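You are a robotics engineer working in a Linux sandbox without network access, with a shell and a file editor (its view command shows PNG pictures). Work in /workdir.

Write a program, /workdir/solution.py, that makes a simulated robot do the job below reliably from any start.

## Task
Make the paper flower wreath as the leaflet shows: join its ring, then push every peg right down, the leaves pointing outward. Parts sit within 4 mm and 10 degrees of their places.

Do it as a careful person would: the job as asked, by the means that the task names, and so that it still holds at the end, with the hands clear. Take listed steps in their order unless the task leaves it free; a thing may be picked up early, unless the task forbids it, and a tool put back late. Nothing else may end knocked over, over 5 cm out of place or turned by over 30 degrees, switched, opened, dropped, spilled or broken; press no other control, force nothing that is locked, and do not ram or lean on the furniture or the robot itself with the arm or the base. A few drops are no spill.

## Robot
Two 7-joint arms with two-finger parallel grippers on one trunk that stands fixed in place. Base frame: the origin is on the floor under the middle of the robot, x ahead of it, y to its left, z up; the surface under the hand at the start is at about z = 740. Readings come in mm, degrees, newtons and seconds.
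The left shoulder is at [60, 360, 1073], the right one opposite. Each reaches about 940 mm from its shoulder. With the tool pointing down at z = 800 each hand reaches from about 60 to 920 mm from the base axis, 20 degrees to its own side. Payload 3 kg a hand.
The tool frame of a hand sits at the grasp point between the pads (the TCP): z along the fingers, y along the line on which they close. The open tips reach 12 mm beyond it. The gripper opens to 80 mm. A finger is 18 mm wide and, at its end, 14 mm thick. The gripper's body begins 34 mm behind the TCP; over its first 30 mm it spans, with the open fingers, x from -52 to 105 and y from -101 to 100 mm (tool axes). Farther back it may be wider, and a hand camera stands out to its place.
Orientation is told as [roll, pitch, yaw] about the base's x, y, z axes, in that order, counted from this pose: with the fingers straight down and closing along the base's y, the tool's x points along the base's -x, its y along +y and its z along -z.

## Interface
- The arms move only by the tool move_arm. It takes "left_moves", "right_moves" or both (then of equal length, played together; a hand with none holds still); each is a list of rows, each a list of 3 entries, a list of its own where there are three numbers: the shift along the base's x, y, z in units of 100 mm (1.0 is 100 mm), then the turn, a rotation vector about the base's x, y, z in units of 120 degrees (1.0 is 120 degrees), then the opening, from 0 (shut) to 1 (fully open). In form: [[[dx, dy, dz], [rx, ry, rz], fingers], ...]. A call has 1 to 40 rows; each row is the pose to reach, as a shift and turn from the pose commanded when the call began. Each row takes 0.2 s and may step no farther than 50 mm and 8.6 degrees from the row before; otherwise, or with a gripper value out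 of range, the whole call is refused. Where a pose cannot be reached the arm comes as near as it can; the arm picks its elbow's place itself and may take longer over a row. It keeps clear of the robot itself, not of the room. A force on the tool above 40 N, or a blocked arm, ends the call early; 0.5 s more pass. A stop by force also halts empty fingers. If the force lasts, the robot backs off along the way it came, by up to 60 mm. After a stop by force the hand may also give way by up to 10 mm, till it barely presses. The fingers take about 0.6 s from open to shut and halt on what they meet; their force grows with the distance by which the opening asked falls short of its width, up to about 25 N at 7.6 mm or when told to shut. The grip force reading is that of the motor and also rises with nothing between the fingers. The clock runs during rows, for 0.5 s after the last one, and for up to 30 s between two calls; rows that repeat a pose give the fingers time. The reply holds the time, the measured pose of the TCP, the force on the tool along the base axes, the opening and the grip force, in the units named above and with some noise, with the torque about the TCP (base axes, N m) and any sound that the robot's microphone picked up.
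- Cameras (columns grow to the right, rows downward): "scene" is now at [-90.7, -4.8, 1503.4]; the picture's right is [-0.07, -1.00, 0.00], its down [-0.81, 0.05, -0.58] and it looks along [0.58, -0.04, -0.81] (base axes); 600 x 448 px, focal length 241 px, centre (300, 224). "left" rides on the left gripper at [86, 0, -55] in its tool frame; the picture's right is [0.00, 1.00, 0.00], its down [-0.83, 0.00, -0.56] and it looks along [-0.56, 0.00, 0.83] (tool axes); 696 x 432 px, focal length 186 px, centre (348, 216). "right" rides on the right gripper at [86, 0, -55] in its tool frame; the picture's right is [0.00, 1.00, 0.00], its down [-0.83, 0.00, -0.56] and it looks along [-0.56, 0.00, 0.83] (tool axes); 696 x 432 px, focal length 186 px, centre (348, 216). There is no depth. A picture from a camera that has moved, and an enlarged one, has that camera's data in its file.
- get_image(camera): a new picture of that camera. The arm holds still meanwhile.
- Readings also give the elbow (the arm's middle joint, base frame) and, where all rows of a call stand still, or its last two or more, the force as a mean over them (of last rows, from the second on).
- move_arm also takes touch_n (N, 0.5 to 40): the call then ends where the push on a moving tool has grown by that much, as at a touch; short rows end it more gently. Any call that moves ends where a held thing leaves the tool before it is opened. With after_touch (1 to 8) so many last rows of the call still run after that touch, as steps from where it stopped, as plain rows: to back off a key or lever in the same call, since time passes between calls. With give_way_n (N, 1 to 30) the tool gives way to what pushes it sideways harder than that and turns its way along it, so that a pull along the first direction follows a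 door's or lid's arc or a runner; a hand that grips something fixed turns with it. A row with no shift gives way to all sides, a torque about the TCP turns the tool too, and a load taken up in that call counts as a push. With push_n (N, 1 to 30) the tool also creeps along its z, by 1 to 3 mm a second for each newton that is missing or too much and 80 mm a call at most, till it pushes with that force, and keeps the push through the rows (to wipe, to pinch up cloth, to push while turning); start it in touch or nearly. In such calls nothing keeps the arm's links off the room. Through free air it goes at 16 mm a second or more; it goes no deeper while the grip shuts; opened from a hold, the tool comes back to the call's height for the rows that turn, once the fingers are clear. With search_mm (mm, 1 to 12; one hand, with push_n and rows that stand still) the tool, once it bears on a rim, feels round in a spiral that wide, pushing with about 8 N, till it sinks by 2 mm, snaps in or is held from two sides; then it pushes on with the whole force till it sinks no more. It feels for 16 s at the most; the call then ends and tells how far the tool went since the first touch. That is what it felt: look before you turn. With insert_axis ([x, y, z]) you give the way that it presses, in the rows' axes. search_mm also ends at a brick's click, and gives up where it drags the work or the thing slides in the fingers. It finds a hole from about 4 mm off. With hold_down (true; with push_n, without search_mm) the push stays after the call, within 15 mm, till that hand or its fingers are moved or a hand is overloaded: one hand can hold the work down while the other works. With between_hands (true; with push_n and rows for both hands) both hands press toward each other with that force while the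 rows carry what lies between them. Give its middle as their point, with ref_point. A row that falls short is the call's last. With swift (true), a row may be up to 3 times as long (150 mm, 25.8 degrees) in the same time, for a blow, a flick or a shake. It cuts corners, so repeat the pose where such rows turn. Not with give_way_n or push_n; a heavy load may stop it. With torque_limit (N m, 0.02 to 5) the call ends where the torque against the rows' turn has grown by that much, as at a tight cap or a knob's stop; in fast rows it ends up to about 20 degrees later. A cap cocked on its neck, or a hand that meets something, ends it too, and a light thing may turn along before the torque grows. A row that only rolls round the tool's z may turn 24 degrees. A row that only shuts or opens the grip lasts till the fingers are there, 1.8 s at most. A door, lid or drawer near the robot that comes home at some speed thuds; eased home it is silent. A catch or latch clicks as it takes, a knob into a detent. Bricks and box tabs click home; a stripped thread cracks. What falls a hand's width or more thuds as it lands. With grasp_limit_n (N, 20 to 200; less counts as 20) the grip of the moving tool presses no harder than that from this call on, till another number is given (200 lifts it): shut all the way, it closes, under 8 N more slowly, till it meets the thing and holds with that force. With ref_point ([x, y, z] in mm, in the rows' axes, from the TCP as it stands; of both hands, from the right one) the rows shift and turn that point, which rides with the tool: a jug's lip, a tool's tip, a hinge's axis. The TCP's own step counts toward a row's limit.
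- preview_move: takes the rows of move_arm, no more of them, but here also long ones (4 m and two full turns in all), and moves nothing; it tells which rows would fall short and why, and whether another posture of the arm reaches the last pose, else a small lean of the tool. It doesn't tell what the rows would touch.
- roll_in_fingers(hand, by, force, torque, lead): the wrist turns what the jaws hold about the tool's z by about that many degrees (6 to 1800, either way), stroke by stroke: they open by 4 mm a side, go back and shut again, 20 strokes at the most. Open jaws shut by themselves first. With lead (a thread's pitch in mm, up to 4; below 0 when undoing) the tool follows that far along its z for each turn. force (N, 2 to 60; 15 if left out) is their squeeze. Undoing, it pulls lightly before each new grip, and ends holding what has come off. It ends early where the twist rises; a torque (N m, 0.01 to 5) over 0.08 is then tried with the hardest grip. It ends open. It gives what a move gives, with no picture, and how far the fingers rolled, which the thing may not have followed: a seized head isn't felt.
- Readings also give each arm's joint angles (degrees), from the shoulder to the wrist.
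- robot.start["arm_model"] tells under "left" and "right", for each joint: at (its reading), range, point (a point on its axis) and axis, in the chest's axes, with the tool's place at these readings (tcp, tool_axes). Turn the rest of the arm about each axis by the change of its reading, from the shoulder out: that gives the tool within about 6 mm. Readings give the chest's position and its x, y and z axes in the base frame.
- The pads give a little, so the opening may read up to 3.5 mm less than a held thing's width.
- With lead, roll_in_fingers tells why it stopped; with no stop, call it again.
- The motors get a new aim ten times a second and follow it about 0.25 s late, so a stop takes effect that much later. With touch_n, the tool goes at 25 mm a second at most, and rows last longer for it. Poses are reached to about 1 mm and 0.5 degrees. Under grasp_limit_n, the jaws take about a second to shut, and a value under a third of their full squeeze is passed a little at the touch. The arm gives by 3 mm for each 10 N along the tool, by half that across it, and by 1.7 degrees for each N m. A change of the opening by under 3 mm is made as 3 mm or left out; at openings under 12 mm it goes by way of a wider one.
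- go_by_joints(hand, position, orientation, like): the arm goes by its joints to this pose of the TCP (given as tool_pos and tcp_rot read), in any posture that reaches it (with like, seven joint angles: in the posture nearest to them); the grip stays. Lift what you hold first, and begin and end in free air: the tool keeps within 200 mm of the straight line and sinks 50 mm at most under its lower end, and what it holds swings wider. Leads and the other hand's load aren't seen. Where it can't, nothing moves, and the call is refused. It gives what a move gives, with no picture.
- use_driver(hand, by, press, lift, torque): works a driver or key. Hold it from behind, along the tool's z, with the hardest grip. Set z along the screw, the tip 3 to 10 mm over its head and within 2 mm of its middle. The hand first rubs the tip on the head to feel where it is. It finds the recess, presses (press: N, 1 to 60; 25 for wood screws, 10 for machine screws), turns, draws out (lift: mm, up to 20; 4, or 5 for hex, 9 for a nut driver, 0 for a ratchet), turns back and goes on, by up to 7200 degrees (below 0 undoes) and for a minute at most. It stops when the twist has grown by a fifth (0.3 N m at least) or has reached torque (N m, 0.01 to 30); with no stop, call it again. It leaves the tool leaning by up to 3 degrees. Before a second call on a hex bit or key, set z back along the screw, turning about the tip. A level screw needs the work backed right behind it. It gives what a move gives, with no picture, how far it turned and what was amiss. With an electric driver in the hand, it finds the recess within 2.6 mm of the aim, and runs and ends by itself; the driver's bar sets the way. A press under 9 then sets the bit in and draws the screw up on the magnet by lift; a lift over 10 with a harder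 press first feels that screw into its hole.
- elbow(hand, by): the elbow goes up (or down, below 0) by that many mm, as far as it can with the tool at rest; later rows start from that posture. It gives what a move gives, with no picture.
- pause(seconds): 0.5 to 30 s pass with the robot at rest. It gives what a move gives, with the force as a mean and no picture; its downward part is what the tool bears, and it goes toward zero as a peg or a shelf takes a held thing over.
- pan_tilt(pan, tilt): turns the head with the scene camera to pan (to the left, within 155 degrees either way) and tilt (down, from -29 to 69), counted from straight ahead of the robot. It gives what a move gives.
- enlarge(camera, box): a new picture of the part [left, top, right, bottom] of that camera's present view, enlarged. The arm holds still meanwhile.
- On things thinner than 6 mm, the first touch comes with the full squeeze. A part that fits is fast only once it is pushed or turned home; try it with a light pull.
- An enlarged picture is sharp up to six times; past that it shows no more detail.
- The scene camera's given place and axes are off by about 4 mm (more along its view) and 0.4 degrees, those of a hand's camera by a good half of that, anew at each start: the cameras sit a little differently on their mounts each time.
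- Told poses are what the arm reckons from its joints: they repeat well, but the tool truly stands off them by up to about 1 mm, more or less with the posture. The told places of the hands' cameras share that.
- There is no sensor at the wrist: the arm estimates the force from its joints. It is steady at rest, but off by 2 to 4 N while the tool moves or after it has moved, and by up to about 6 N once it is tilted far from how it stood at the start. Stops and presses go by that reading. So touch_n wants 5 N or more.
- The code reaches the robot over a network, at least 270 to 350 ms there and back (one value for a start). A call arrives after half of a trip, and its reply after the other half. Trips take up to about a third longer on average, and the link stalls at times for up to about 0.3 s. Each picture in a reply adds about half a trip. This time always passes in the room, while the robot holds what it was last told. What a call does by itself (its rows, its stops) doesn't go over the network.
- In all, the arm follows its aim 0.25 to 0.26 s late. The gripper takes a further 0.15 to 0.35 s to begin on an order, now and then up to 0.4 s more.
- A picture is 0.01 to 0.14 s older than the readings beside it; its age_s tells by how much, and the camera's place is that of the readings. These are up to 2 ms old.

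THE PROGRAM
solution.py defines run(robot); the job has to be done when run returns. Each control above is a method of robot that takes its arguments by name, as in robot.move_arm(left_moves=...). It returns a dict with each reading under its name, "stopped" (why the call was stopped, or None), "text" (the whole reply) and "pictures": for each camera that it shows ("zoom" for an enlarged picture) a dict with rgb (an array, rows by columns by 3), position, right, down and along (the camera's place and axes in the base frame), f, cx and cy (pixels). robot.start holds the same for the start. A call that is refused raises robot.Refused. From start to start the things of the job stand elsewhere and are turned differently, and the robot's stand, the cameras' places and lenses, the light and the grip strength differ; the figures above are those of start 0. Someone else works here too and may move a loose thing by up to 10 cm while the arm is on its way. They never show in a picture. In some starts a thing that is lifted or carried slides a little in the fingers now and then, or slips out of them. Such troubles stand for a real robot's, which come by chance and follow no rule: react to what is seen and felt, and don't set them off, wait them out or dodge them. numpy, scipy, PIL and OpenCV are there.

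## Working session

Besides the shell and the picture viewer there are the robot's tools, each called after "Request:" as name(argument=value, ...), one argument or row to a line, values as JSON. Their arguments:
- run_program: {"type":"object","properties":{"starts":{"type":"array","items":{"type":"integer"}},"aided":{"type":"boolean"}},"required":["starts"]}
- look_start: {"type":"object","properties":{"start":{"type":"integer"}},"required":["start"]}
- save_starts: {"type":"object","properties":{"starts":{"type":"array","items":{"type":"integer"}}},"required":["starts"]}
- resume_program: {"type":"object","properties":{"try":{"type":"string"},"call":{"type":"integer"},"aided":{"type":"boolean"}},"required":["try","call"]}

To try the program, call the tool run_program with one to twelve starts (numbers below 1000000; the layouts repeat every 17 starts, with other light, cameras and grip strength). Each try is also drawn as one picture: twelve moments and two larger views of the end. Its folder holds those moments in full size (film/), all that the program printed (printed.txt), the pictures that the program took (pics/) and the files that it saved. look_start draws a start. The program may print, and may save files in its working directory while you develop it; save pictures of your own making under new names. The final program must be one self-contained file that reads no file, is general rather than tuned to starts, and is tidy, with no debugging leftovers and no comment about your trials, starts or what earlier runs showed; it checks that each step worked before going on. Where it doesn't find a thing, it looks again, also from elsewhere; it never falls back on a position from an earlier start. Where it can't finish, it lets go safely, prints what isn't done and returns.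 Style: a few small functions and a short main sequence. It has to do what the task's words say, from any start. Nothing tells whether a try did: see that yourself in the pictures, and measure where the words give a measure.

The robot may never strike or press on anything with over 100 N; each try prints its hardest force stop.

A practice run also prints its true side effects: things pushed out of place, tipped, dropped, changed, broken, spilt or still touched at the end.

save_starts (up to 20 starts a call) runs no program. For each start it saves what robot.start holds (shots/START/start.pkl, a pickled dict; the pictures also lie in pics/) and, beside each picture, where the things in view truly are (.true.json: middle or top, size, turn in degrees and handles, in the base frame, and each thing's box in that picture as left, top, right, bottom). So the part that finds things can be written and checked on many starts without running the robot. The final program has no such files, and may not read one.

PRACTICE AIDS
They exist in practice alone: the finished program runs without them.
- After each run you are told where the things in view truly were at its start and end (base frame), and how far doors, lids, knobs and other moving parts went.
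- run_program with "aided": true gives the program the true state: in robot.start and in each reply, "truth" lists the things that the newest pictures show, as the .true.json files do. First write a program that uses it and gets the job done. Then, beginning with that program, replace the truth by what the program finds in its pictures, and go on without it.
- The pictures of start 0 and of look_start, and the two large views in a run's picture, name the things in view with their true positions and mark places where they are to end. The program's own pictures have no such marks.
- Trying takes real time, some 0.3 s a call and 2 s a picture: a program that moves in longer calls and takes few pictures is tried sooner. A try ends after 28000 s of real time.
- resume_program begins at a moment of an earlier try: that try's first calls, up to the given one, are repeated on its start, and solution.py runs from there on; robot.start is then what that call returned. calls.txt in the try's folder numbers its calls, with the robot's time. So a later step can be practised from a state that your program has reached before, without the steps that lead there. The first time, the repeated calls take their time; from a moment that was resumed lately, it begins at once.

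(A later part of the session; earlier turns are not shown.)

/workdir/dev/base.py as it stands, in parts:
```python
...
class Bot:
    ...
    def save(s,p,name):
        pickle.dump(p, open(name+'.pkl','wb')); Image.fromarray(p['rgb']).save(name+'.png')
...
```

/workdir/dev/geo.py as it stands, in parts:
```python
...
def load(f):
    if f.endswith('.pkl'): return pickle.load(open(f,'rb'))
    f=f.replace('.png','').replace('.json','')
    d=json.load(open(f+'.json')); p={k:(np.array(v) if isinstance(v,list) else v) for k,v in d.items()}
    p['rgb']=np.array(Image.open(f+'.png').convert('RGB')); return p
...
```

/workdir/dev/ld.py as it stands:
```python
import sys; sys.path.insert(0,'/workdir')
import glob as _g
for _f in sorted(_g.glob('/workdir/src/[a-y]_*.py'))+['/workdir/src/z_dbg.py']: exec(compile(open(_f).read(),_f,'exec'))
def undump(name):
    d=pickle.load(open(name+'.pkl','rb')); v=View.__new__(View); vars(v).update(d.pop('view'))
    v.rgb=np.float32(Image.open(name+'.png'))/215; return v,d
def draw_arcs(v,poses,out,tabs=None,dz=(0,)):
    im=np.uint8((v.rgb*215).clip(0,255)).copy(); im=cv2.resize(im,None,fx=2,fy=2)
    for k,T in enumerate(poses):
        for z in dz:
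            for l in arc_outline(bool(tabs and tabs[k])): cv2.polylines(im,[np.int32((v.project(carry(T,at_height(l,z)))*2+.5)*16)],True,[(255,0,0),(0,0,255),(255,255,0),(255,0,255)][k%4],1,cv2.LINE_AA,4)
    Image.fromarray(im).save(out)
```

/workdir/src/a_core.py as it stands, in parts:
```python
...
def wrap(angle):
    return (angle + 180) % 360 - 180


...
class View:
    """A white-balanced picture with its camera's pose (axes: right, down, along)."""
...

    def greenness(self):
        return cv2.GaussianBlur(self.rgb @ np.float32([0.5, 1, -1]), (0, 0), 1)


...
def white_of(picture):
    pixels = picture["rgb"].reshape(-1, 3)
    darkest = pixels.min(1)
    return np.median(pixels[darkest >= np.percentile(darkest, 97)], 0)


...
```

View /tmp/a.png

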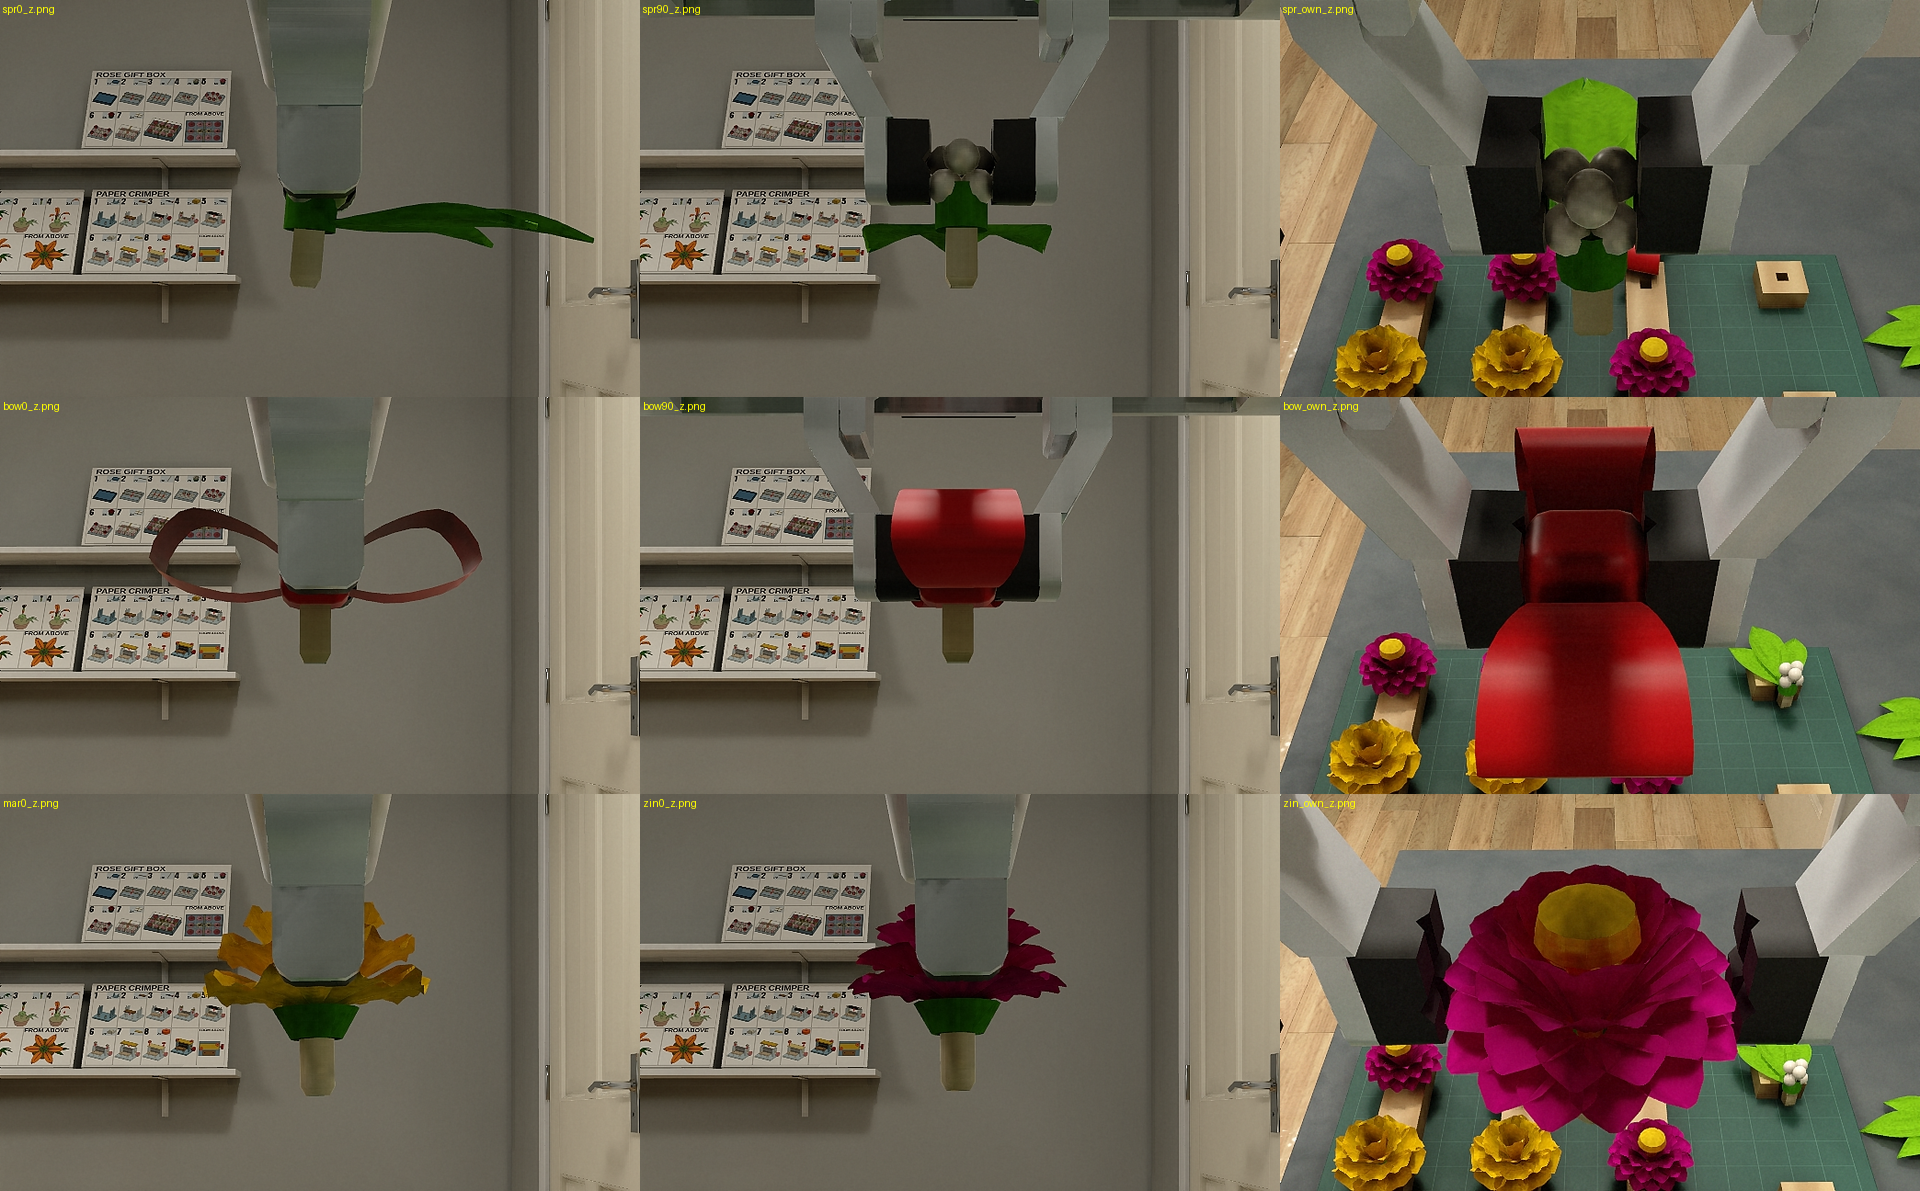

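```bash
cd /workdir
python3 - <<'E'
s=open('/workdir/src/a_core.py').read()
s=s.replace('''    def greenness(self):''','''    def colours(self):
        """How surely each pixel shows each of the job's colours, from 0 to 1."""
        def band(x, low, high, soft):
            return np.clip(np.minimum(x - low, high - x) / soft + 0.5, 0, 1)

        hue, pure, light = cv2.split(cv2.cvtColor(cv2.GaussianBlur(self.rgb, (0, 0), 0.8), cv2.COLOR_RGB2HSV))
        lit = band(light * pure, 0.035, 9, 0.03)
        return {"green": band(hue, 68, 132, 10) * band(pure, 0.42, 9, 0.15) * lit,
                "yellow": band(hue, 24, 64, 8) * band(pure, 0.66, 9, 0.12) * lit,
                "wood": band(hue, 18, 66, 10) * band(pure, 0.2, 0.66, 0.1) * lit,
                "magenta": band(hue, 285, 344, 8) * band(pure, 0.5, 9, 0.2) * lit,
                "red": band(wrap(hue), -16, 16, 8) * band(pure, 0.45, 9, 0.2) * lit,
                "mat": band(hue, 135, 200, 10) * band(pure, 0.2, 9, 0.1),
                "white": band(pure, -1, 0.2, 0.1) * band(light, 0.55, 9, 0.2)}

    def greenness(self):''')
open('/workdir/src/a_core.py','w').write(s)
E
cat >> dev/ld.py <<'E'
PAL=dict(green=(0,200,0),yellow=(255,230,0),wood=(200,120,60),magenta=(255,0,255),red=(255,0,0),mat=(0,70,110),white=(255,255,255))
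def cimg(c): return np.uint8(sum(c[k][...,None]*np.array(PAL[k]) for k in c if k in PAL).clip(0,255))
def sheet(ims,cols,out,w=None):
    if w: ims=[cv2.resize(i,(w,int(i.shape[0]*w/i.shape[1])),interpolation=cv2.INTER_AREA) for i in ims]
    H=max(i.shape[0] for i in ims); W=max(i.shape[1] for i in ims); M=np.zeros((H*-(-len(ims)//cols),W*cols,3),np.uint8)
    for k,i in enumerate(ims): M[k//cols*H:k//cols*H+i.shape[0],k%cols*W:k%cols*W+i.shape[1]]=i
    Image.fromarray(M).save(out)
def u8(v): return np.uint8((v.rgb*215).clip(0,255))
import json
def truth(s):
    T=json.load(open(_g.glob(f'/workdir/shots/{s}/pics/*scene.true.json')[0])); return T if isinstance(T,list) else T.get('things',T)
E
python3 - <<'E'
exec(open('/workdir/dev/ld.py').read())
ims=[]
for s in (0,2,3,6,7,8,11,13,14):
    p=pickle.load(open(_g.glob(f'runs/00[78]_start{s}/sc_m.pkl')[0],'rb')); v=View(p,white=white_of(p)); ims.append(cimg(v.colours()))
sheet(ims,3,'/tmp/a.png',520)
E
```

```text
(no output)
```

View /tmp/a.png

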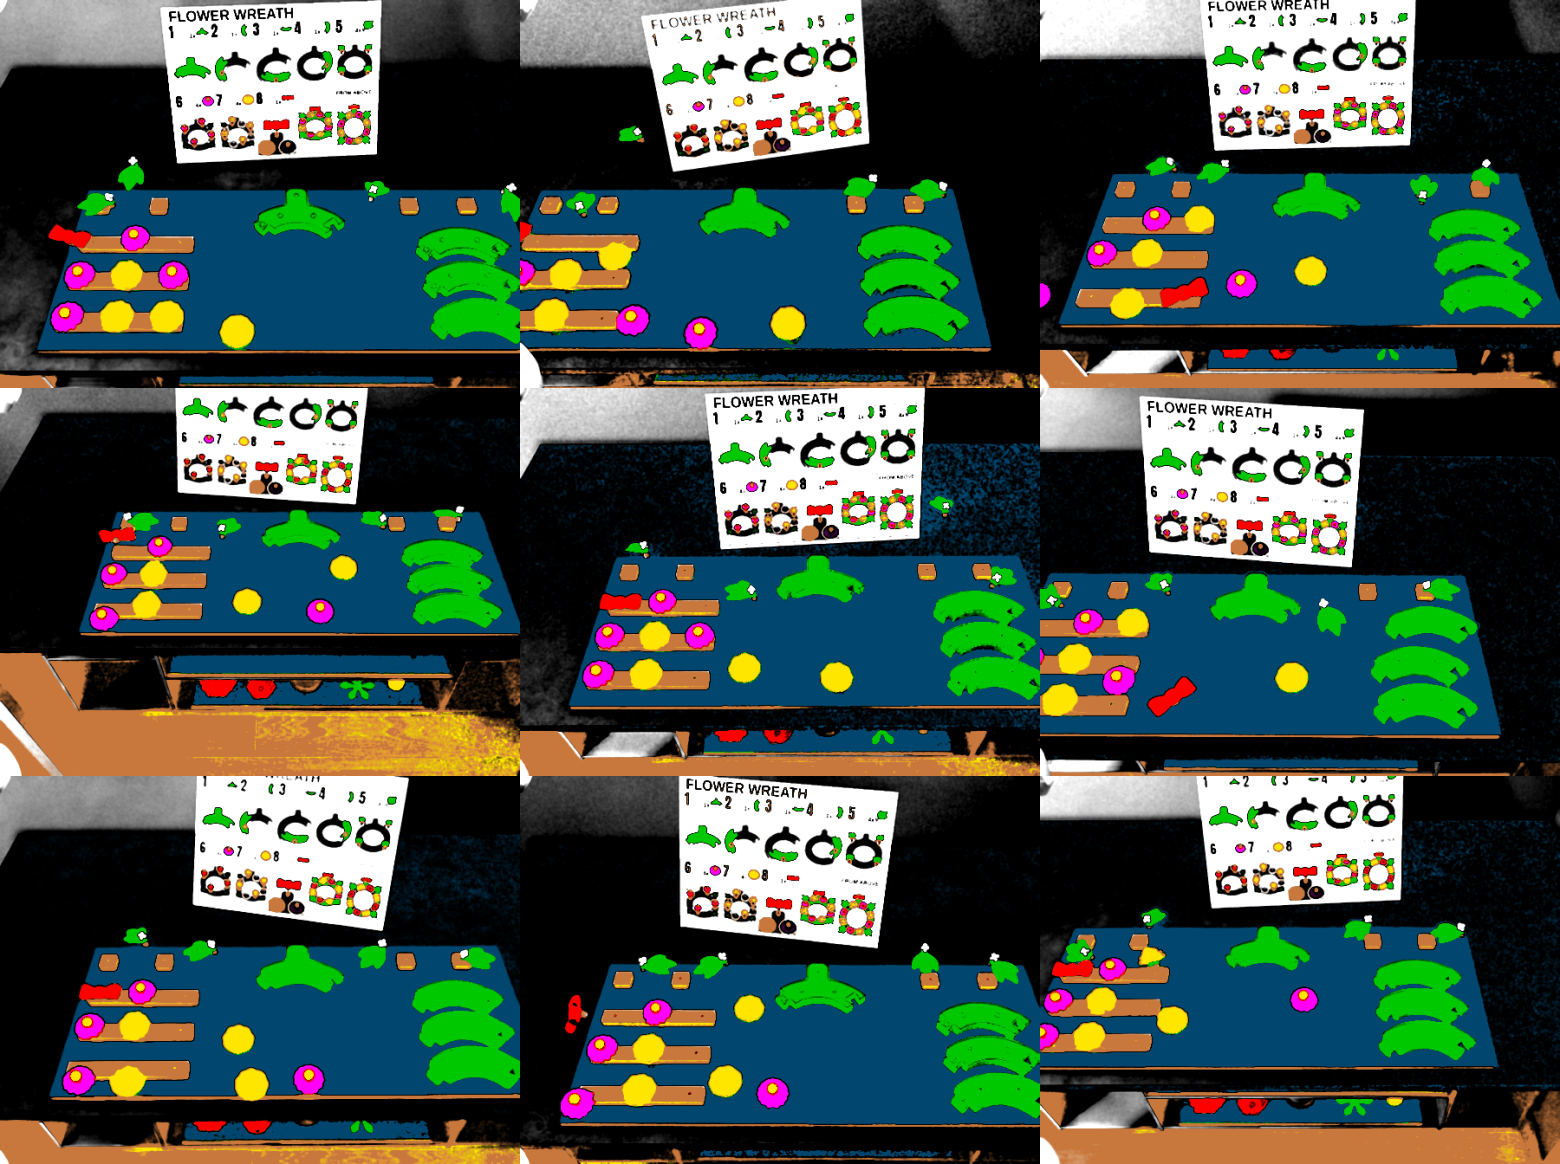

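```bash
cd /workdir && ls && cat mk.sh && cat src/a_core.py
```

```text
dev
mk.sh
pics
runs
shots
solution.py
src
start0
#!/bin/bash
# usage: ./mk.sh [exp file]
cd /workdir; cat src/[a-y]_*.py > solution.py; if [ -n "$1" ]; then cat src/z_dbg.py src/$1.py >> solution.py; fi
python3 -c "import solution" && wc -l solution.py
"""Makes the paper flower wreath: joins the ring, then sets sprigs, zinnias, marigolds and bow.

Lengths are in mm, angles in degrees, and poses are 4 x 4 matrices in the base frame.
"""
import itertools

import cv2
import numpy as np
from numpy.linalg import inv, norm
from scipy.ndimage import gaussian_filter1d, map_coordinates
from scipy.optimize import least_squares
from scipy.spatial import cKDTree
from scipy.spatial.transform import Rotation

HANDS = ("left", "right")
SIDE = {"left": 1, "right": -1}
TABLE_Z = 740.0
CLEAR_Z = 850.0
ARC_THICKNESS = 18.0


class Setback(Exception):
    """A step did not work; it can be tried again after a new look."""


# ------------------------------------------------------------------ geometry

def frame(position=(0, 0, 0), turn=(0, 0, 0)):
    pose = np.eye(4)
    pose[:3, :3] = cv2.Rodrigues(np.radians(np.array(turn, float)))[0]
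    pose[:3, 3] = position
    return pose


def spin(angle):
    return frame(turn=(0, 0, angle))


def lift(height):
    return frame((0, 0, height))


def carry(pose, points):
    return np.asarray(points, float) @ pose[:3, :3].T + pose[:3, 3]


def turn_of(pose):
    return Rotation.from_matrix(pose[:3, :3]).as_rotvec(degrees=True)


def heading(vector):
    return np.degrees(np.arctan2(vector[1], vector[0]))


def polar(radius, angle):
    return radius * np.array([np.cos(np.radians(angle)), np.sin(np.radians(angle))])


def wrap(angle):
    return (angle + 180) % 360 - 180


def at_height(points, z):
    points = np.asarray(points, float)
    return np.concatenate([points, np.full(points.shape[:-1] + (1,), z)], -1)


DOWN = frame(turn=(0, 180, 0))


def tool_pose(position, twist=0, lean=(0, 0)):
    """The fingers point down, twisted about the vertical and then leant by a level turn."""
    return frame(position, (*lean, 0)) @ spin(twist) @ DOWN


def tool_coordinates(hand, pose):
    """Position, twist and lean of a tool pose, the twist within the wrist's range."""
    up = -pose[:3, 2]
    lean = polar(np.degrees(np.arccos(np.clip(up[2], -1, 1))), heading(up) + 90)
    twist = heading((frame(turn=(*-lean, 0)) @ pose @ DOWN)[:, 0])
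    middle = middle_twist(hand, pose)
    return np.r_[pose[:3, 3], middle + wrap(twist - middle), lean]


def shoulder(hand):
    return np.array([60, 360 * SIDE[hand], 1073.0])


def middle_twist(hand, pose):
    return heading(carry(pose, (0, 0, -207)) - shoulder(hand)) - 45 * SIDE[hand]


# ------------------------------------------------------------------ pictures

class View:
    """A white-balanced picture with its camera's pose (axes: right, down, along)."""

    def __init__(self, picture, error=np.eye(4), white=255.0):
        self.rgb = picture["rgb"].astype(np.float32) / np.float32(white)
        self.told = np.eye(4)
        self.told[:3] = np.transpose([picture[k] for k in ("right", "down", "along", "position")])
        self.pose = self.told @ error
        self.focal = picture["f"]
        self.centre = np.array([picture["cx"], picture["cy"]]) - 0.5

    def pixels(self, local):
        return self.centre + self.focal * local[..., :2] / np.maximum(local[..., 2:], 1)

    def project(self, points):
        return self.pixels(carry(inv(self.pose), points))

    def rays(self, pixels):
        return at_height((np.asarray(pixels) - self.centre) / self.focal, 1) @ self.pose[:3, :3].T

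    def cast(self, pixels, z):
        rays, eye = self.rays(pixels), self.pose[:3, 3]
        return eye + rays * (z - eye[2]) / np.minimum(rays[..., 2:], -1e-3)

    def plan(self, image, grid):
        """The image as it lies on a grid of points."""
        return cv2.remap(image, self.project(grid).astype(np.float32), None, cv2.INTER_LINEAR)

    def colours(self):
        """How surely each pixel shows each of the job's colours, from 0 to 1."""
        def band(x, low, high, soft):
            return np.clip(np.minimum(x - low, high - x) / soft + 0.5, 0, 1)

        hue, pure, light = cv2.split(cv2.cvtColor(cv2.GaussianBlur(self.rgb, (0, 0), 0.8), cv2.COLOR_RGB2HSV))
        lit = band(light * pure, 0.035, 9, 0.03)
        return {"green": band(hue, 68, 132, 10) * band(pure, 0.42, 9, 0.15) * lit,
                "yellow": band(hue, 24, 64, 8) * band(pure, 0.66, 9, 0.12) * lit,
                "wood": band(hue, 18, 66, 10) * band(pure, 0.2, 0.66, 0.1) * lit,
                "magenta": band(hue, 285, 344, 8) * band(pure, 0.5, 9, 0.2) * lit,
                "red": band(wrap(hue), -16, 16, 8) * band(pure, 0.45, 9, 0.2) * lit,
                "mat": band(hue, 135, 200, 10) * band(pure, 0.2, 9, 0.1),
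                "white": band(pure, -1, 0.2, 0.1) * band(light, 0.55, 9, 0.2)}

    def greenness(self):
        return cv2.GaussianBlur(self.rgb @ np.float32([0.5, 1, -1]), (0, 0), 1)


def plan_grid(centre, half, step):
    offsets = [np.arange(-h, h + 1e-6, step) for h in np.broadcast_to(half, 2)]
    return at_height(np.stack(np.meshgrid(*offsets, indexing="ij"), -1) + centre[:2], centre[2])


def white_of(picture):
    pixels = picture["rgb"].reshape(-1, 3)
    darkest = pixels.min(1)
    return np.median(pixels[darkest >= np.percentile(darkest, 97)], 0)


# ------------------------------------------------------------------ the robot

class Rig:
    """The robot's controls in terms of poses."""

    def __init__(self, robot):
        self.robot, self.state = robot, robot.start
        self.opening = {hand: 80.0 for hand in HANDS}
        self.lens = dict(robot.start["pictures"])
        self.mount = {hand: inv(self.pose(hand)) @ View(self.lens[hand]).told for hand in HANDS}
        self.error = {camera: np.eye(4) for camera in self.lens}
        self.white = {camera: white_of(picture) for camera, picture in self.lens.items()}

    def pose(self, hand):
        turn = Rotation.from_euler("xyz", self.state[hand + "_tcp_rot"], degrees=True)
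        return frame(self.state[hand + "_tool_pos"], turn.as_rotvec(degrees=True)) @ DOWN

    def gap(self, hand):
        return self.state[hand + "_finger_gap"]

    def rows(self, hand, poses):
        now = self.pose(hand)
        return [[list((pose - now)[:3, 3] / 100), list(turn_of(pose @ inv(now)) / 120),
                 self.opening[hand] / 80] for pose in poses]

    def path(self, hand, goals, step):
        corners = [tool_coordinates(hand, pose) for pose in (self.pose(hand), *goals)]
        for a, b in zip(corners, corners[1:]):
            if len(goals) > 1 and norm(b - a) < 1e-6:
                continue
            count = int(max(norm((b - a)[:3]) / step, norm((b - a)[3:]) / 8)) + 1
            for c in np.linspace(a, b, count + 1)[1:]:
                yield tool_pose(c[:3], c[3], c[4:])

    def move(self, hand, *goals, step=40, opening=None, **options):
        """Goes through the goals in straight lines; tells whether it came through unstopped."""
        if opening is not None:
            self.opening[hand] = opening
        poses = list(self.path(hand, goals, step))
        for first in range(0, len(poses), 20):
            rows = self.rows(hand, poses[first:first + 20])
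            self.state = self.robot.move_arm(**{hand + "_moves": rows}, **options)
            if self.state["stopped"]:
                return False
        return True

    def unwind(self, hand):
        """Brings a wound-up shoulder back to its plain posture, well above the table."""
        joints = np.array(self.state[hand + "_joint angles"])
        if abs(joints[2]) < 90:
            return
        here = self.pose(hand)
        self.move(hand, lift(max(0, 960 - here[2, 3])) @ here)
        like = [heading(here[:3, 3] - shoulder(hand)), 10, 0, joints[3], 0, *joints[5:]]
        try:
            self.state = self.robot.go_by_joints(hand=hand, position=self.state[hand + "_tool_pos"],
                                                 orientation=self.state[hand + "_tcp_rot"], like=like)
        except self.robot.Refused:
            pass
        self.move(hand, here)

    def travel(self, hand, goal, opening=None):
        """Up, across and down to the goal."""
        here = self.pose(hand)
        above = [lift(max(0, CLEAR_Z - pose[2, 3])) @ pose for pose in (here, goal)]
        through = self.move(hand, *above, opening=opening)
        self.unwind(hand)
        if not (through and self.move(hand, goal, step=20) and self.is_at(hand, goal)):
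            raise Setback(f"the {hand} hand did not get to {goal[:3, 3].round()}")

    def is_at(self, hand, goal):
        off = inv(goal) @ self.pose(hand)
        return norm(off[:3, 3]) < 4 and norm(turn_of(off)) < 3

    def stay(self, hand, opening=None, count=1, **options):
        if opening is not None:
            self.opening[hand] = opening
        rows = [[[0, 0, 0], [0, 0, 0], self.opening[hand] / 80]] * count
        self.state = self.robot.move_arm(**{hand + "_moves": rows}, **options)

    def settle(self, hand, goal, point, within):
        """Nudges the tool till a point that it carries stands where the goal puts it."""
        self.move(hand, goal)
        for _ in range(8):
            now = self.pose(hand)
            miss = carry(goal, point) - carry(now, point)
            if norm(miss[:2]) < within and abs(miss[2]) < 0.8:
                break
            self.move(hand, frame(0.6 * miss) @ now)

    def look(self, camera, point=None, radius=None):
        """A picture; with a point, enlarged to that radius round it."""
        if point is None:
            self.lens[camera] = self.robot.get_image(camera=camera)["pictures"][camera]
            return View(self.lens[camera], self.error[camera], self.white[camera])
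        whole = View(self.lens[camera], self.error[camera])
        if camera in HANDS:
            whole.pose = self.pose(camera) @ self.mount[camera] @ self.error[camera]
        size = np.array(whole.rgb.shape[1::-1])
        depth = carry(inv(whole.pose), point)[2]
        half = size * np.clip(whole.focal * radius / depth / size[1], 1 / 12, 1 / 2)
        middle = np.clip(whole.project(point), half, size - half)
        box = [int(v) for v in (*(middle - half), *(middle + half))]
        picture = self.robot.enlarge(camera=camera, box=box)["pictures"]["zoom"]
        return View(picture, self.error[camera], self.white[camera])
```

```bash
cd /workdir && cat src/b_arcs.py src/c_ring.py src/exp1.py src/z_dbg.py
```

```text
# ------------------------------------------------------------------ the arcs
# An arc's frame lies in its top face at the ring's centre, with x through the arc's middle.

MID_RADIUS = 89.65
TAB_HOLE = 134.6


def arc_outline(tab):
    """The top face's rim and holes, each a loop with the face on its left."""
    def end(angle, across, along):
        return polar(MID_RADIUS + across, angle) + polar(along, angle + 90)

    def square(middle, angle):
        return [middle + polar(5.45, angle + 45 - 90 * k) for k in range(4)]

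    outer = [polar(112.65, a) for a in np.linspace(-51, 39, 9)]
    holes = [[polar(MID_RADIUS, a) + polar(4.5, -b) for b in range(0, 360, 30)] for a in (-20, 20)]
    holes.append(square(polar(MID_RADIUS, 45), 45))
    if tab:
        outer[3:7] = [(110.35, -20), (145.6, -20), (153.6, -12), (153.6, 12), (145.6, 20), (110.35, 20)]
        holes.append(square(polar(TAB_HOLE, 0), 0))
    dovetail = [end(39, *p) for p in ((7.55, 0), (13.05, 17.95), (-13.05, 17.95), (-7.55, 0))]
    inner = [polar(66.65, a) for a in np.linspace(39, -51, 7)]
    socket = [end(-51, *p) for p in ((-8, 0), (-13.7, 18.6), (13.7, 18.6), (8, 0))]
    return [np.array(loop, float) for loop in (outer + dovetail + inner + socket, *holes)]


def arc_edge_points(tab):
    """Points along the outline with their outward normals."""
    points, normals = [], []
    for loop in arc_outline(tab):
        for a, b in zip(loop, np.roll(loop, -1, 0)):
            for point in np.linspace(a, b, max(1, int(norm(b - a) / 2.5)) + 2)[1:-1]:
                points.append(point)
                normals.append(polar(1, heading(b - a) - 90))
    return at_height(points, 0), at_height(normals, 0)


EDGE_POINTS = {tab: arc_edge_points(tab) for tab in (False, True)}


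def match_arcs(view, centre, half, angles, step, tab=False, count=1):
    """The best matches (score, pose) of the arc's shape in the plane round the centre."""
    grid = plan_grid(centre, np.add(half, 90), step)
    red, green, blue = cv2.split(view.plan(view.rgb, grid))
    face = np.clip((green - blue - 3 * np.maximum(red - 0.9 * green, 0)) / 0.2 - 0.4, 0, 1)
    size, margin = int(100 / step), int(90 / step)
    scores = []
    for angle in angles:
        shape = np.zeros((2 * size + 1,) * 2, np.float32)
        loops = [carry(spin(angle), at_height(loop - (MID_RADIUS, 0), 0)) for loop in arc_outline(tab)]
        cv2.fillPoly(shape, [np.int32((loop[:, 1::-1] / step + size) * 16) for loop in loops], 1, shift=4)
        band = cv2.dilate(shape, np.ones((int(16 / step) | 1,) * 2)) - shape
        score = cv2.filter2D(face, -1, shape / shape.sum() - 0.6 * band / band.sum())
        scores.append(score[margin:-margin, margin:-margin])
    scores, grid, found = np.array(scores), grid[margin:-margin, margin:-margin], []
    for _ in range(count):
        k, i, j = np.unravel_index(scores.argmax(), scores.shape)
        found.append((scores[k, i, j], frame(grid[i, j], (0, 0, angles[k])) @ frame((-MID_RADIUS, 0, 0))))
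        scores[:, norm(grid - grid[i, j], axis=2) < 50] = -1
    return found


def find_edges(view, local, tab, width):
    """Where the green falls off near the outline of an arc at this pose in the camera's frame."""
    points, normals = EDGE_POINTS[tab]
    at = view.pixels(carry(local, points))
    along = view.pixels(carry(local, points + np.cross(normals, (0, 0, 0.1)))) - at
    across = along[:, ::-1] * (1, -1) / (norm(along, axis=1)[:, None] + 1e-9)
    scale = 10 * ((view.pixels(carry(local, points + 0.1 * normals)) - at) * across).sum(1)
    across *= np.sign(scale)[:, None]
    reach = np.clip(width * abs(scale), 3, 100)
    offsets = np.arange(-reach.max() - 3, reach.max() + 3, 0.5)
    probes = at[:, None] + across[:, None] * offsets[:, None]
    profile = map_coordinates(view.greenness(), probes.transpose(2, 0, 1)[::-1], order=1, cval=np.nan)
    fall = np.nan_to_num(-2 * gaussian_filter1d(profile, 1.5, axis=1, order=1))
    peak = (fall * (abs(offsets) <= reach[:, None])).argmax(1).clip(1, len(offsets) - 2)
    before, top, after = (fall[np.arange(len(at)), peak + k] for k in (-1, 0, 1))
    seen = (top > 0.015) & (top > before) & (top >= after) & (before * after > 0) & (abs(scale) > 0.5)
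    shift = offsets[peak] + 0.25 * (before - after) / np.minimum(before - 2 * top + after, -1e-9)
    return points[seen], (at + across * shift[:, None])[seen], (across / abs(scale[:, None]).clip(0.5))[seen]


def fit_edges(sights, stiffness, widths):
    """Fits the parameters of sights(x) = [(view, arc pose in the camera's frame, tab), ...].

    Gives them, and how many outline points then lie on an edge.
    """
    def misses(x):
        return np.concatenate([((view.pixels(carry(local, points)) - pixels) * across).sum(1)
                               for (view, local, _), (points, pixels, across) in zip(sights(x), edges)])

    x = np.zeros(len(stiffness))
    for width in widths:
        edges = [find_edges(*sight, width) for sight in sights(x)]
        x = least_squares(lambda x: np.r_[misses(x), x * stiffness], x,
                          loss="cauchy", f_scale=0.1 * max(width, 1), max_nfev=15).x
    return x, int((abs(misses(x)) < 0.3).sum())


def nudged(pose, x):
    """An arc's pose after a small shift and turn about its middle."""
    middle = frame((MID_RADIUS, 0, 0))
    return pose @ middle @ frame(x[:3], x[3:6]) @ inv(middle)


def fit_arc(views, guess, tab=False, widths=(3, 1.5, 0.8), level=True):
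    stiffness = [0.01, 0.01, 0.3] + [30 if level else 0.3] * 2 + [0.01]
    x, count = fit_edges(lambda x: [(v, inv(v.pose) @ nudged(guess, x), tab) for v in views],
                         stiffness, widths)
    return nudged(guess, x), count


def arc_middle(pose):
    return carry(pose, (MID_RADIUS, 0, 0))


def calibrate(rig, hand, hanger):
    """Finds how the hand's camera sits on its mount, and the hanger, from views all round it."""
    views, middle, turn = [], arc_middle(hanger), -SIDE[hand]
    for twist, pitch, height, ahead in ((-80, 0, 90, 30), (0, 0, 110, -20), (45, 20, 130, 0), (90, 0, 90, 30)):
        facing = frame(middle, (0, 0, twist * turn))
        rig.move(hand, facing @ frame((ahead, 0, height), (0, pitch, 0)) @ DOWN)
        views.append(rig.look(hand, middle, 70))
    found = [match_arcs(v, middle, 25, range(-15, 16, 3), 1.5, True)[0][1] for v in views]
    guess = frame(np.mean([f[:3, 3] for f in found], 0), np.mean([turn_of(f) for f in found], 0))
    x, count = fit_edges(lambda x: [(v, inv(v.told @ frame(x[6:9], x[9:])) @ nudged(guess, x), True)
                                    for v in views],
                         [0.01, 0.01, 0.01, 30, 30, 0.01] + [0.05] * 3 + [0.3] * 3, (6, 3, 1.5, 0.8))
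    rig.error[hand] = frame(x[6:9], x[9:])
    return nudged(guess, x), count


# ------------------------------------------------------------------ joining the ring

DOVETAIL = spin(39) @ frame((MID_RADIUS, 9, -ARC_THICKNESS))
SOCKET = spin(-90) @ DOVETAIL
NEXT_ARC = DOVETAIL @ frame((0, 0.45, 0)) @ inv(DOVETAIL) @ spin(90)
ARC_GRIP = {"socket": spin(-22.9) @ tool_pose((MID_RADIUS, 0, -1), 90),
            "dovetail": spin(10.9) @ tool_pose((MID_RADIUS, 0, -1), -90)}
ARC_END = {"socket": SOCKET, "dovetail": DOVETAIL}
ARC_PLACE = {"socket": NEXT_ARC, "dovetail": inv(NEXT_ARC)}
ARC_OPENING = 53


def joint_offset(arc, mate, end):
    """How far an arc's end is from its place in the mate: outward, along the ring, up."""
    return (inv(mate @ ARC_PLACE[end] @ ARC_END[end]) @ arc @ ARC_END[end])[:3, 3]


def is_entered(arc, mate, end):
    offset = joint_offset(arc, mate, end)
    return norm(offset[:2]) < 2.5 and offset[2] < ARC_THICKNESS - 1.3


def see_arc(rig, hand, guesses, end, tab=False):
    """The pose of the arc that lies near one of the guesses, or None."""
    guess = guesses[0]
    rig.travel(hand, tool_pose(arc_middle(guess) + (0, 0, 65), heading((guess @ ARC_GRIP[end])[:, 0]) + 180))
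    view = rig.look(hand, arc_middle(guess), 100)
    angles = heading(guess[:, 0]) + np.arange(-21, 22, 3)
    matched = match_arcs(view, arc_middle(guess), 25, angles, 1.5, tab)[0][1]
    arc, count = max((fit_arc([view], g, tab, level=False) for g in (*guesses, matched)), key=lambda f: f[1])
    note("see_arc", count, six(arc), view=view, arcs=[arc])
    return arc if count > 90 else None


def grip_arc(rig, hand, arc, end):
    """Takes the arc with the hand's camera over that end; gives its pose in the tool's frame."""
    grip = arc @ ARC_GRIP[end]
    rig.move(hand, lift(25) @ grip, opening=ARC_OPENING)
    if not rig.move(hand, grip, step=5, touch_n=10):
        raise Setback("the fingers met something beside the arc")
    rig.stay(hand, 0)
    if not 43 < rig.gap(hand) < 51:
        raise Setback("the fingers missed the arc")
    return inv(rig.pose(hand)) @ arc


def enter_joint(rig, hand, held, mate, end, tab, slope):
    """Sets the held arc's end into the mate's, with light taps till it sinks.

    The arc's other end is kept higher by the slope. Gives the held arc and the mate as last seen.
    """
    place, tip = ARC_PLACE[end], ARC_END[end]
    raised = frame(tip[:3, 3], (slope if end == "socket" else -slope, 0, 0)) @ frame(-tip[:3, 3])
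    for tap in range(20):
        view = rig.look(hand, (mate @ place @ tip)[:3, 3], 55)
        arc, count = fit_arc([view], rig.pose(hand) @ held, widths=(4, 2, 0.7), level=False)
        seen, mate_count = fit_arc([view], mate, tab, widths=(1, 0.6) if tap else (3, 1.5, 0.6))
        note("tap", tap, count, mate_count, joint_offset(arc, seen, end), turn_of(inv(rig.pose(hand)) @ arc @ ARC_GRIP[end]), view=view, arcs=[arc, seen])
        if count < 45 or mate_count < 25 or rig.gap(hand) < 43:
            raise Setback("lost sight of the joint")
        held, mate = inv(rig.pose(hand)) @ arc, seen
        if is_entered(arc, mate, end):
            return held, mate
        if norm(turn_of(held @ ARC_GRIP[end])) > 12:
            break
        rig.move(hand, lift(4 if tap else 1) @ rig.pose(hand))
        rig.settle(hand, lift(ARC_THICKNESS + 1.5) @ mate @ place @ raised @ inv(held), (held @ tip)[:3, 3], 0.3)
        rig.move(hand, lift(-4) @ rig.pose(hand), step=2.1)
    raise Setback("the joint did not go together")


def let_go(rig, hand, opening, height=40):
    rig.stay(hand, opening)
    rig.move(hand, lift(height) @ rig.pose(hand), step=15)


def set_arc(rig, hand, ring, arc, end):
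    """Takes the arc, joins that end to the ring, and lets it down; gives where it was left."""
    k = 0 if end == "dovetail" else len(ring) - 1
    closing = len(ring) == 3 and end == "socket"
    held = grip_arc(rig, hand, arc, end)
    if end == "socket":
        rig.travel(hand, lift(26) @ ring[k] @ NEXT_ARC @ frame((0, 15, 0)) @ inv(held))
    held, ring[k] = enter_joint(rig, hand, held, ring[k], end, k == 0,
                                2.5 if closing else -3 if end == "dovetail" else 0)
    if closing:
        miss = carry(ring[0] @ inv(NEXT_ARC) - rig.pose(hand) @ held, DOVETAIL[:3, 3])
        rig.move(hand, frame((*miss[:2], 0)) @ rig.pose(hand))
        rig.move(hand, lift(-3) @ rig.pose(hand))
    else:
        seat = ring[k] @ ARC_PLACE[end] @ inv(held)
        rig.move(hand, lift(8) @ seat, lift(-2) @ seat, step=3, touch_n=12)
    arc = rig.pose(hand) @ held
    let_go(rig, hand, ARC_OPENING)
    return arc


def run(robot):
    robot = Spy(robot); rig = Rig(robot)
    rig.move('left', tool_pose((380, 360, 1220))); rig.move('right', tool_pose((380, -330, 1220)))
    rig.state = robot.pan_tilt(pan=0, tilt=50)
    rig.look('scene')
    v = rig.look('scene', (560, -100, 767), 300)
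    sc, hanger = match_arcs(v, (640, 50, 767), (200, 200), range(-15, 16, 5), 2.5, True)[0]
    arcs = match_arcs(v, (500, -250, 767), (250, 150), range(-15, 16, 5), 2.5, False, 3)
    h = 'right'
    hanger, n = calibrate(rig, h, hanger); note('cal', n, six(hanger), six(rig.error[h]))
    arcs = sorted([lift(hanger[2, 3] - 767) @ a for s, a in arcs], key=lambda a: -a[0, 3]); ring = [hanger]
    try:
        for k in (1, 2, 3):
            if k == 3: ring[0] = see_arc(rig, h, [ring[0]], 'socket', True)
            arc = see_arc(rig, h, [arcs[k - 1]], 'socket')
            arc = set_arc(rig, h, ring, arc, 'socket')
            if k == 3:
                arc = see_arc(rig, h, [arc, ring[-1] @ NEXT_ARC], 'dovetail'); note('ends', joint_offset(arc, ring[-1], 'socket'), joint_offset(arc, ring[0], 'dovetail'))
                arc = set_arc(rig, h, ring, arc, 'dovetail')
            arc = see_arc(rig, h, [arc], 'socket'); note('ends', joint_offset(arc, ring[-1], 'socket'), joint_offset(arc, ring[0], 'dovetail'))
            ring.append(arc)
    except Setback as e: print(e)
    print(robot.n, [six(a) for a in ring])
import pickle
from PIL import Image
np.set_printoptions(precision=2, suppress=True, linewidth=200)
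def dump(name, view, **more):
    d = dict(vars(view)); d['rgb'] = None
    Image.fromarray(np.uint8((view.rgb * 215).clip(0, 255))).save(name + '.png')
    pickle.dump(dict(view=d, **more), open(name + '.pkl', 'wb'))
def six(T): return np.r_[T[:3, 3], turn_of(T)]
def rep(rig, hand, tag=''):
    s = rig.state
    print(tag, 't', s['t'], tool_coordinates(hand, rig.pose(hand)), 'F', s[hand + '_contact_force'], 'gap', s[hand + '_finger_gap'], s['stopped'] or '',
          ' | '.join(l for l in s['text'].split('\n') if l and not l.startswith(('left_', 'right_', 't:', 'chest', 'head', 'left joints', 'right joints'))))
class Spy:
    def __init__(s, r): s.r = r; s.start = r.start; s.Refused = r.Refused; s.n = 0; s.log = open('spy.txt', 'w')
    def __getattr__(s, name):
        def call(**kw):
            out = getattr(s.r, name)(**kw); s.n += 1
            note = ' | '.join(l for l in out.get('text', '').split('\n') if l and not l.startswith(('left_', 'right_', 't:', 'chest', 'head', 'left joints', 'right joints')))
            hs = [h for h in HANDS if h + '_moves' in kw or kw.get('hand') == h]
            print(s.n, name, out.get('t'), *[(h[0], len(kw.get(h + '_moves', [])), out.get(h + '_tool_pos'), out.get(h + '_tcp_rot'), out.get(h + '_contact_force'), out.get(h + '_finger_gap'), np.round(out.get(h + '_joint angles', [])).astype(int).tolist()) for h in hs], note[:400] if name not in ('enlarge', 'get_image') else '', file=s.log, flush=True)
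            return out
        return call
NOTES = [0]
def note(tag, *a, view=None, **more):
    NOTES[0] += 1
    if view is not None: dump(f'n{NOTES[0]:03d}_{tag}', view, **more)
    print(NOTES[0], tag, *[np.round(x, 2) if isinstance(x, (float, np.floating)) else x for x in a], file=LOG, flush=True)
LOG = open('log.txt', 'a') if __name__ != 'solution' and __name__ != '__main__' else None
```

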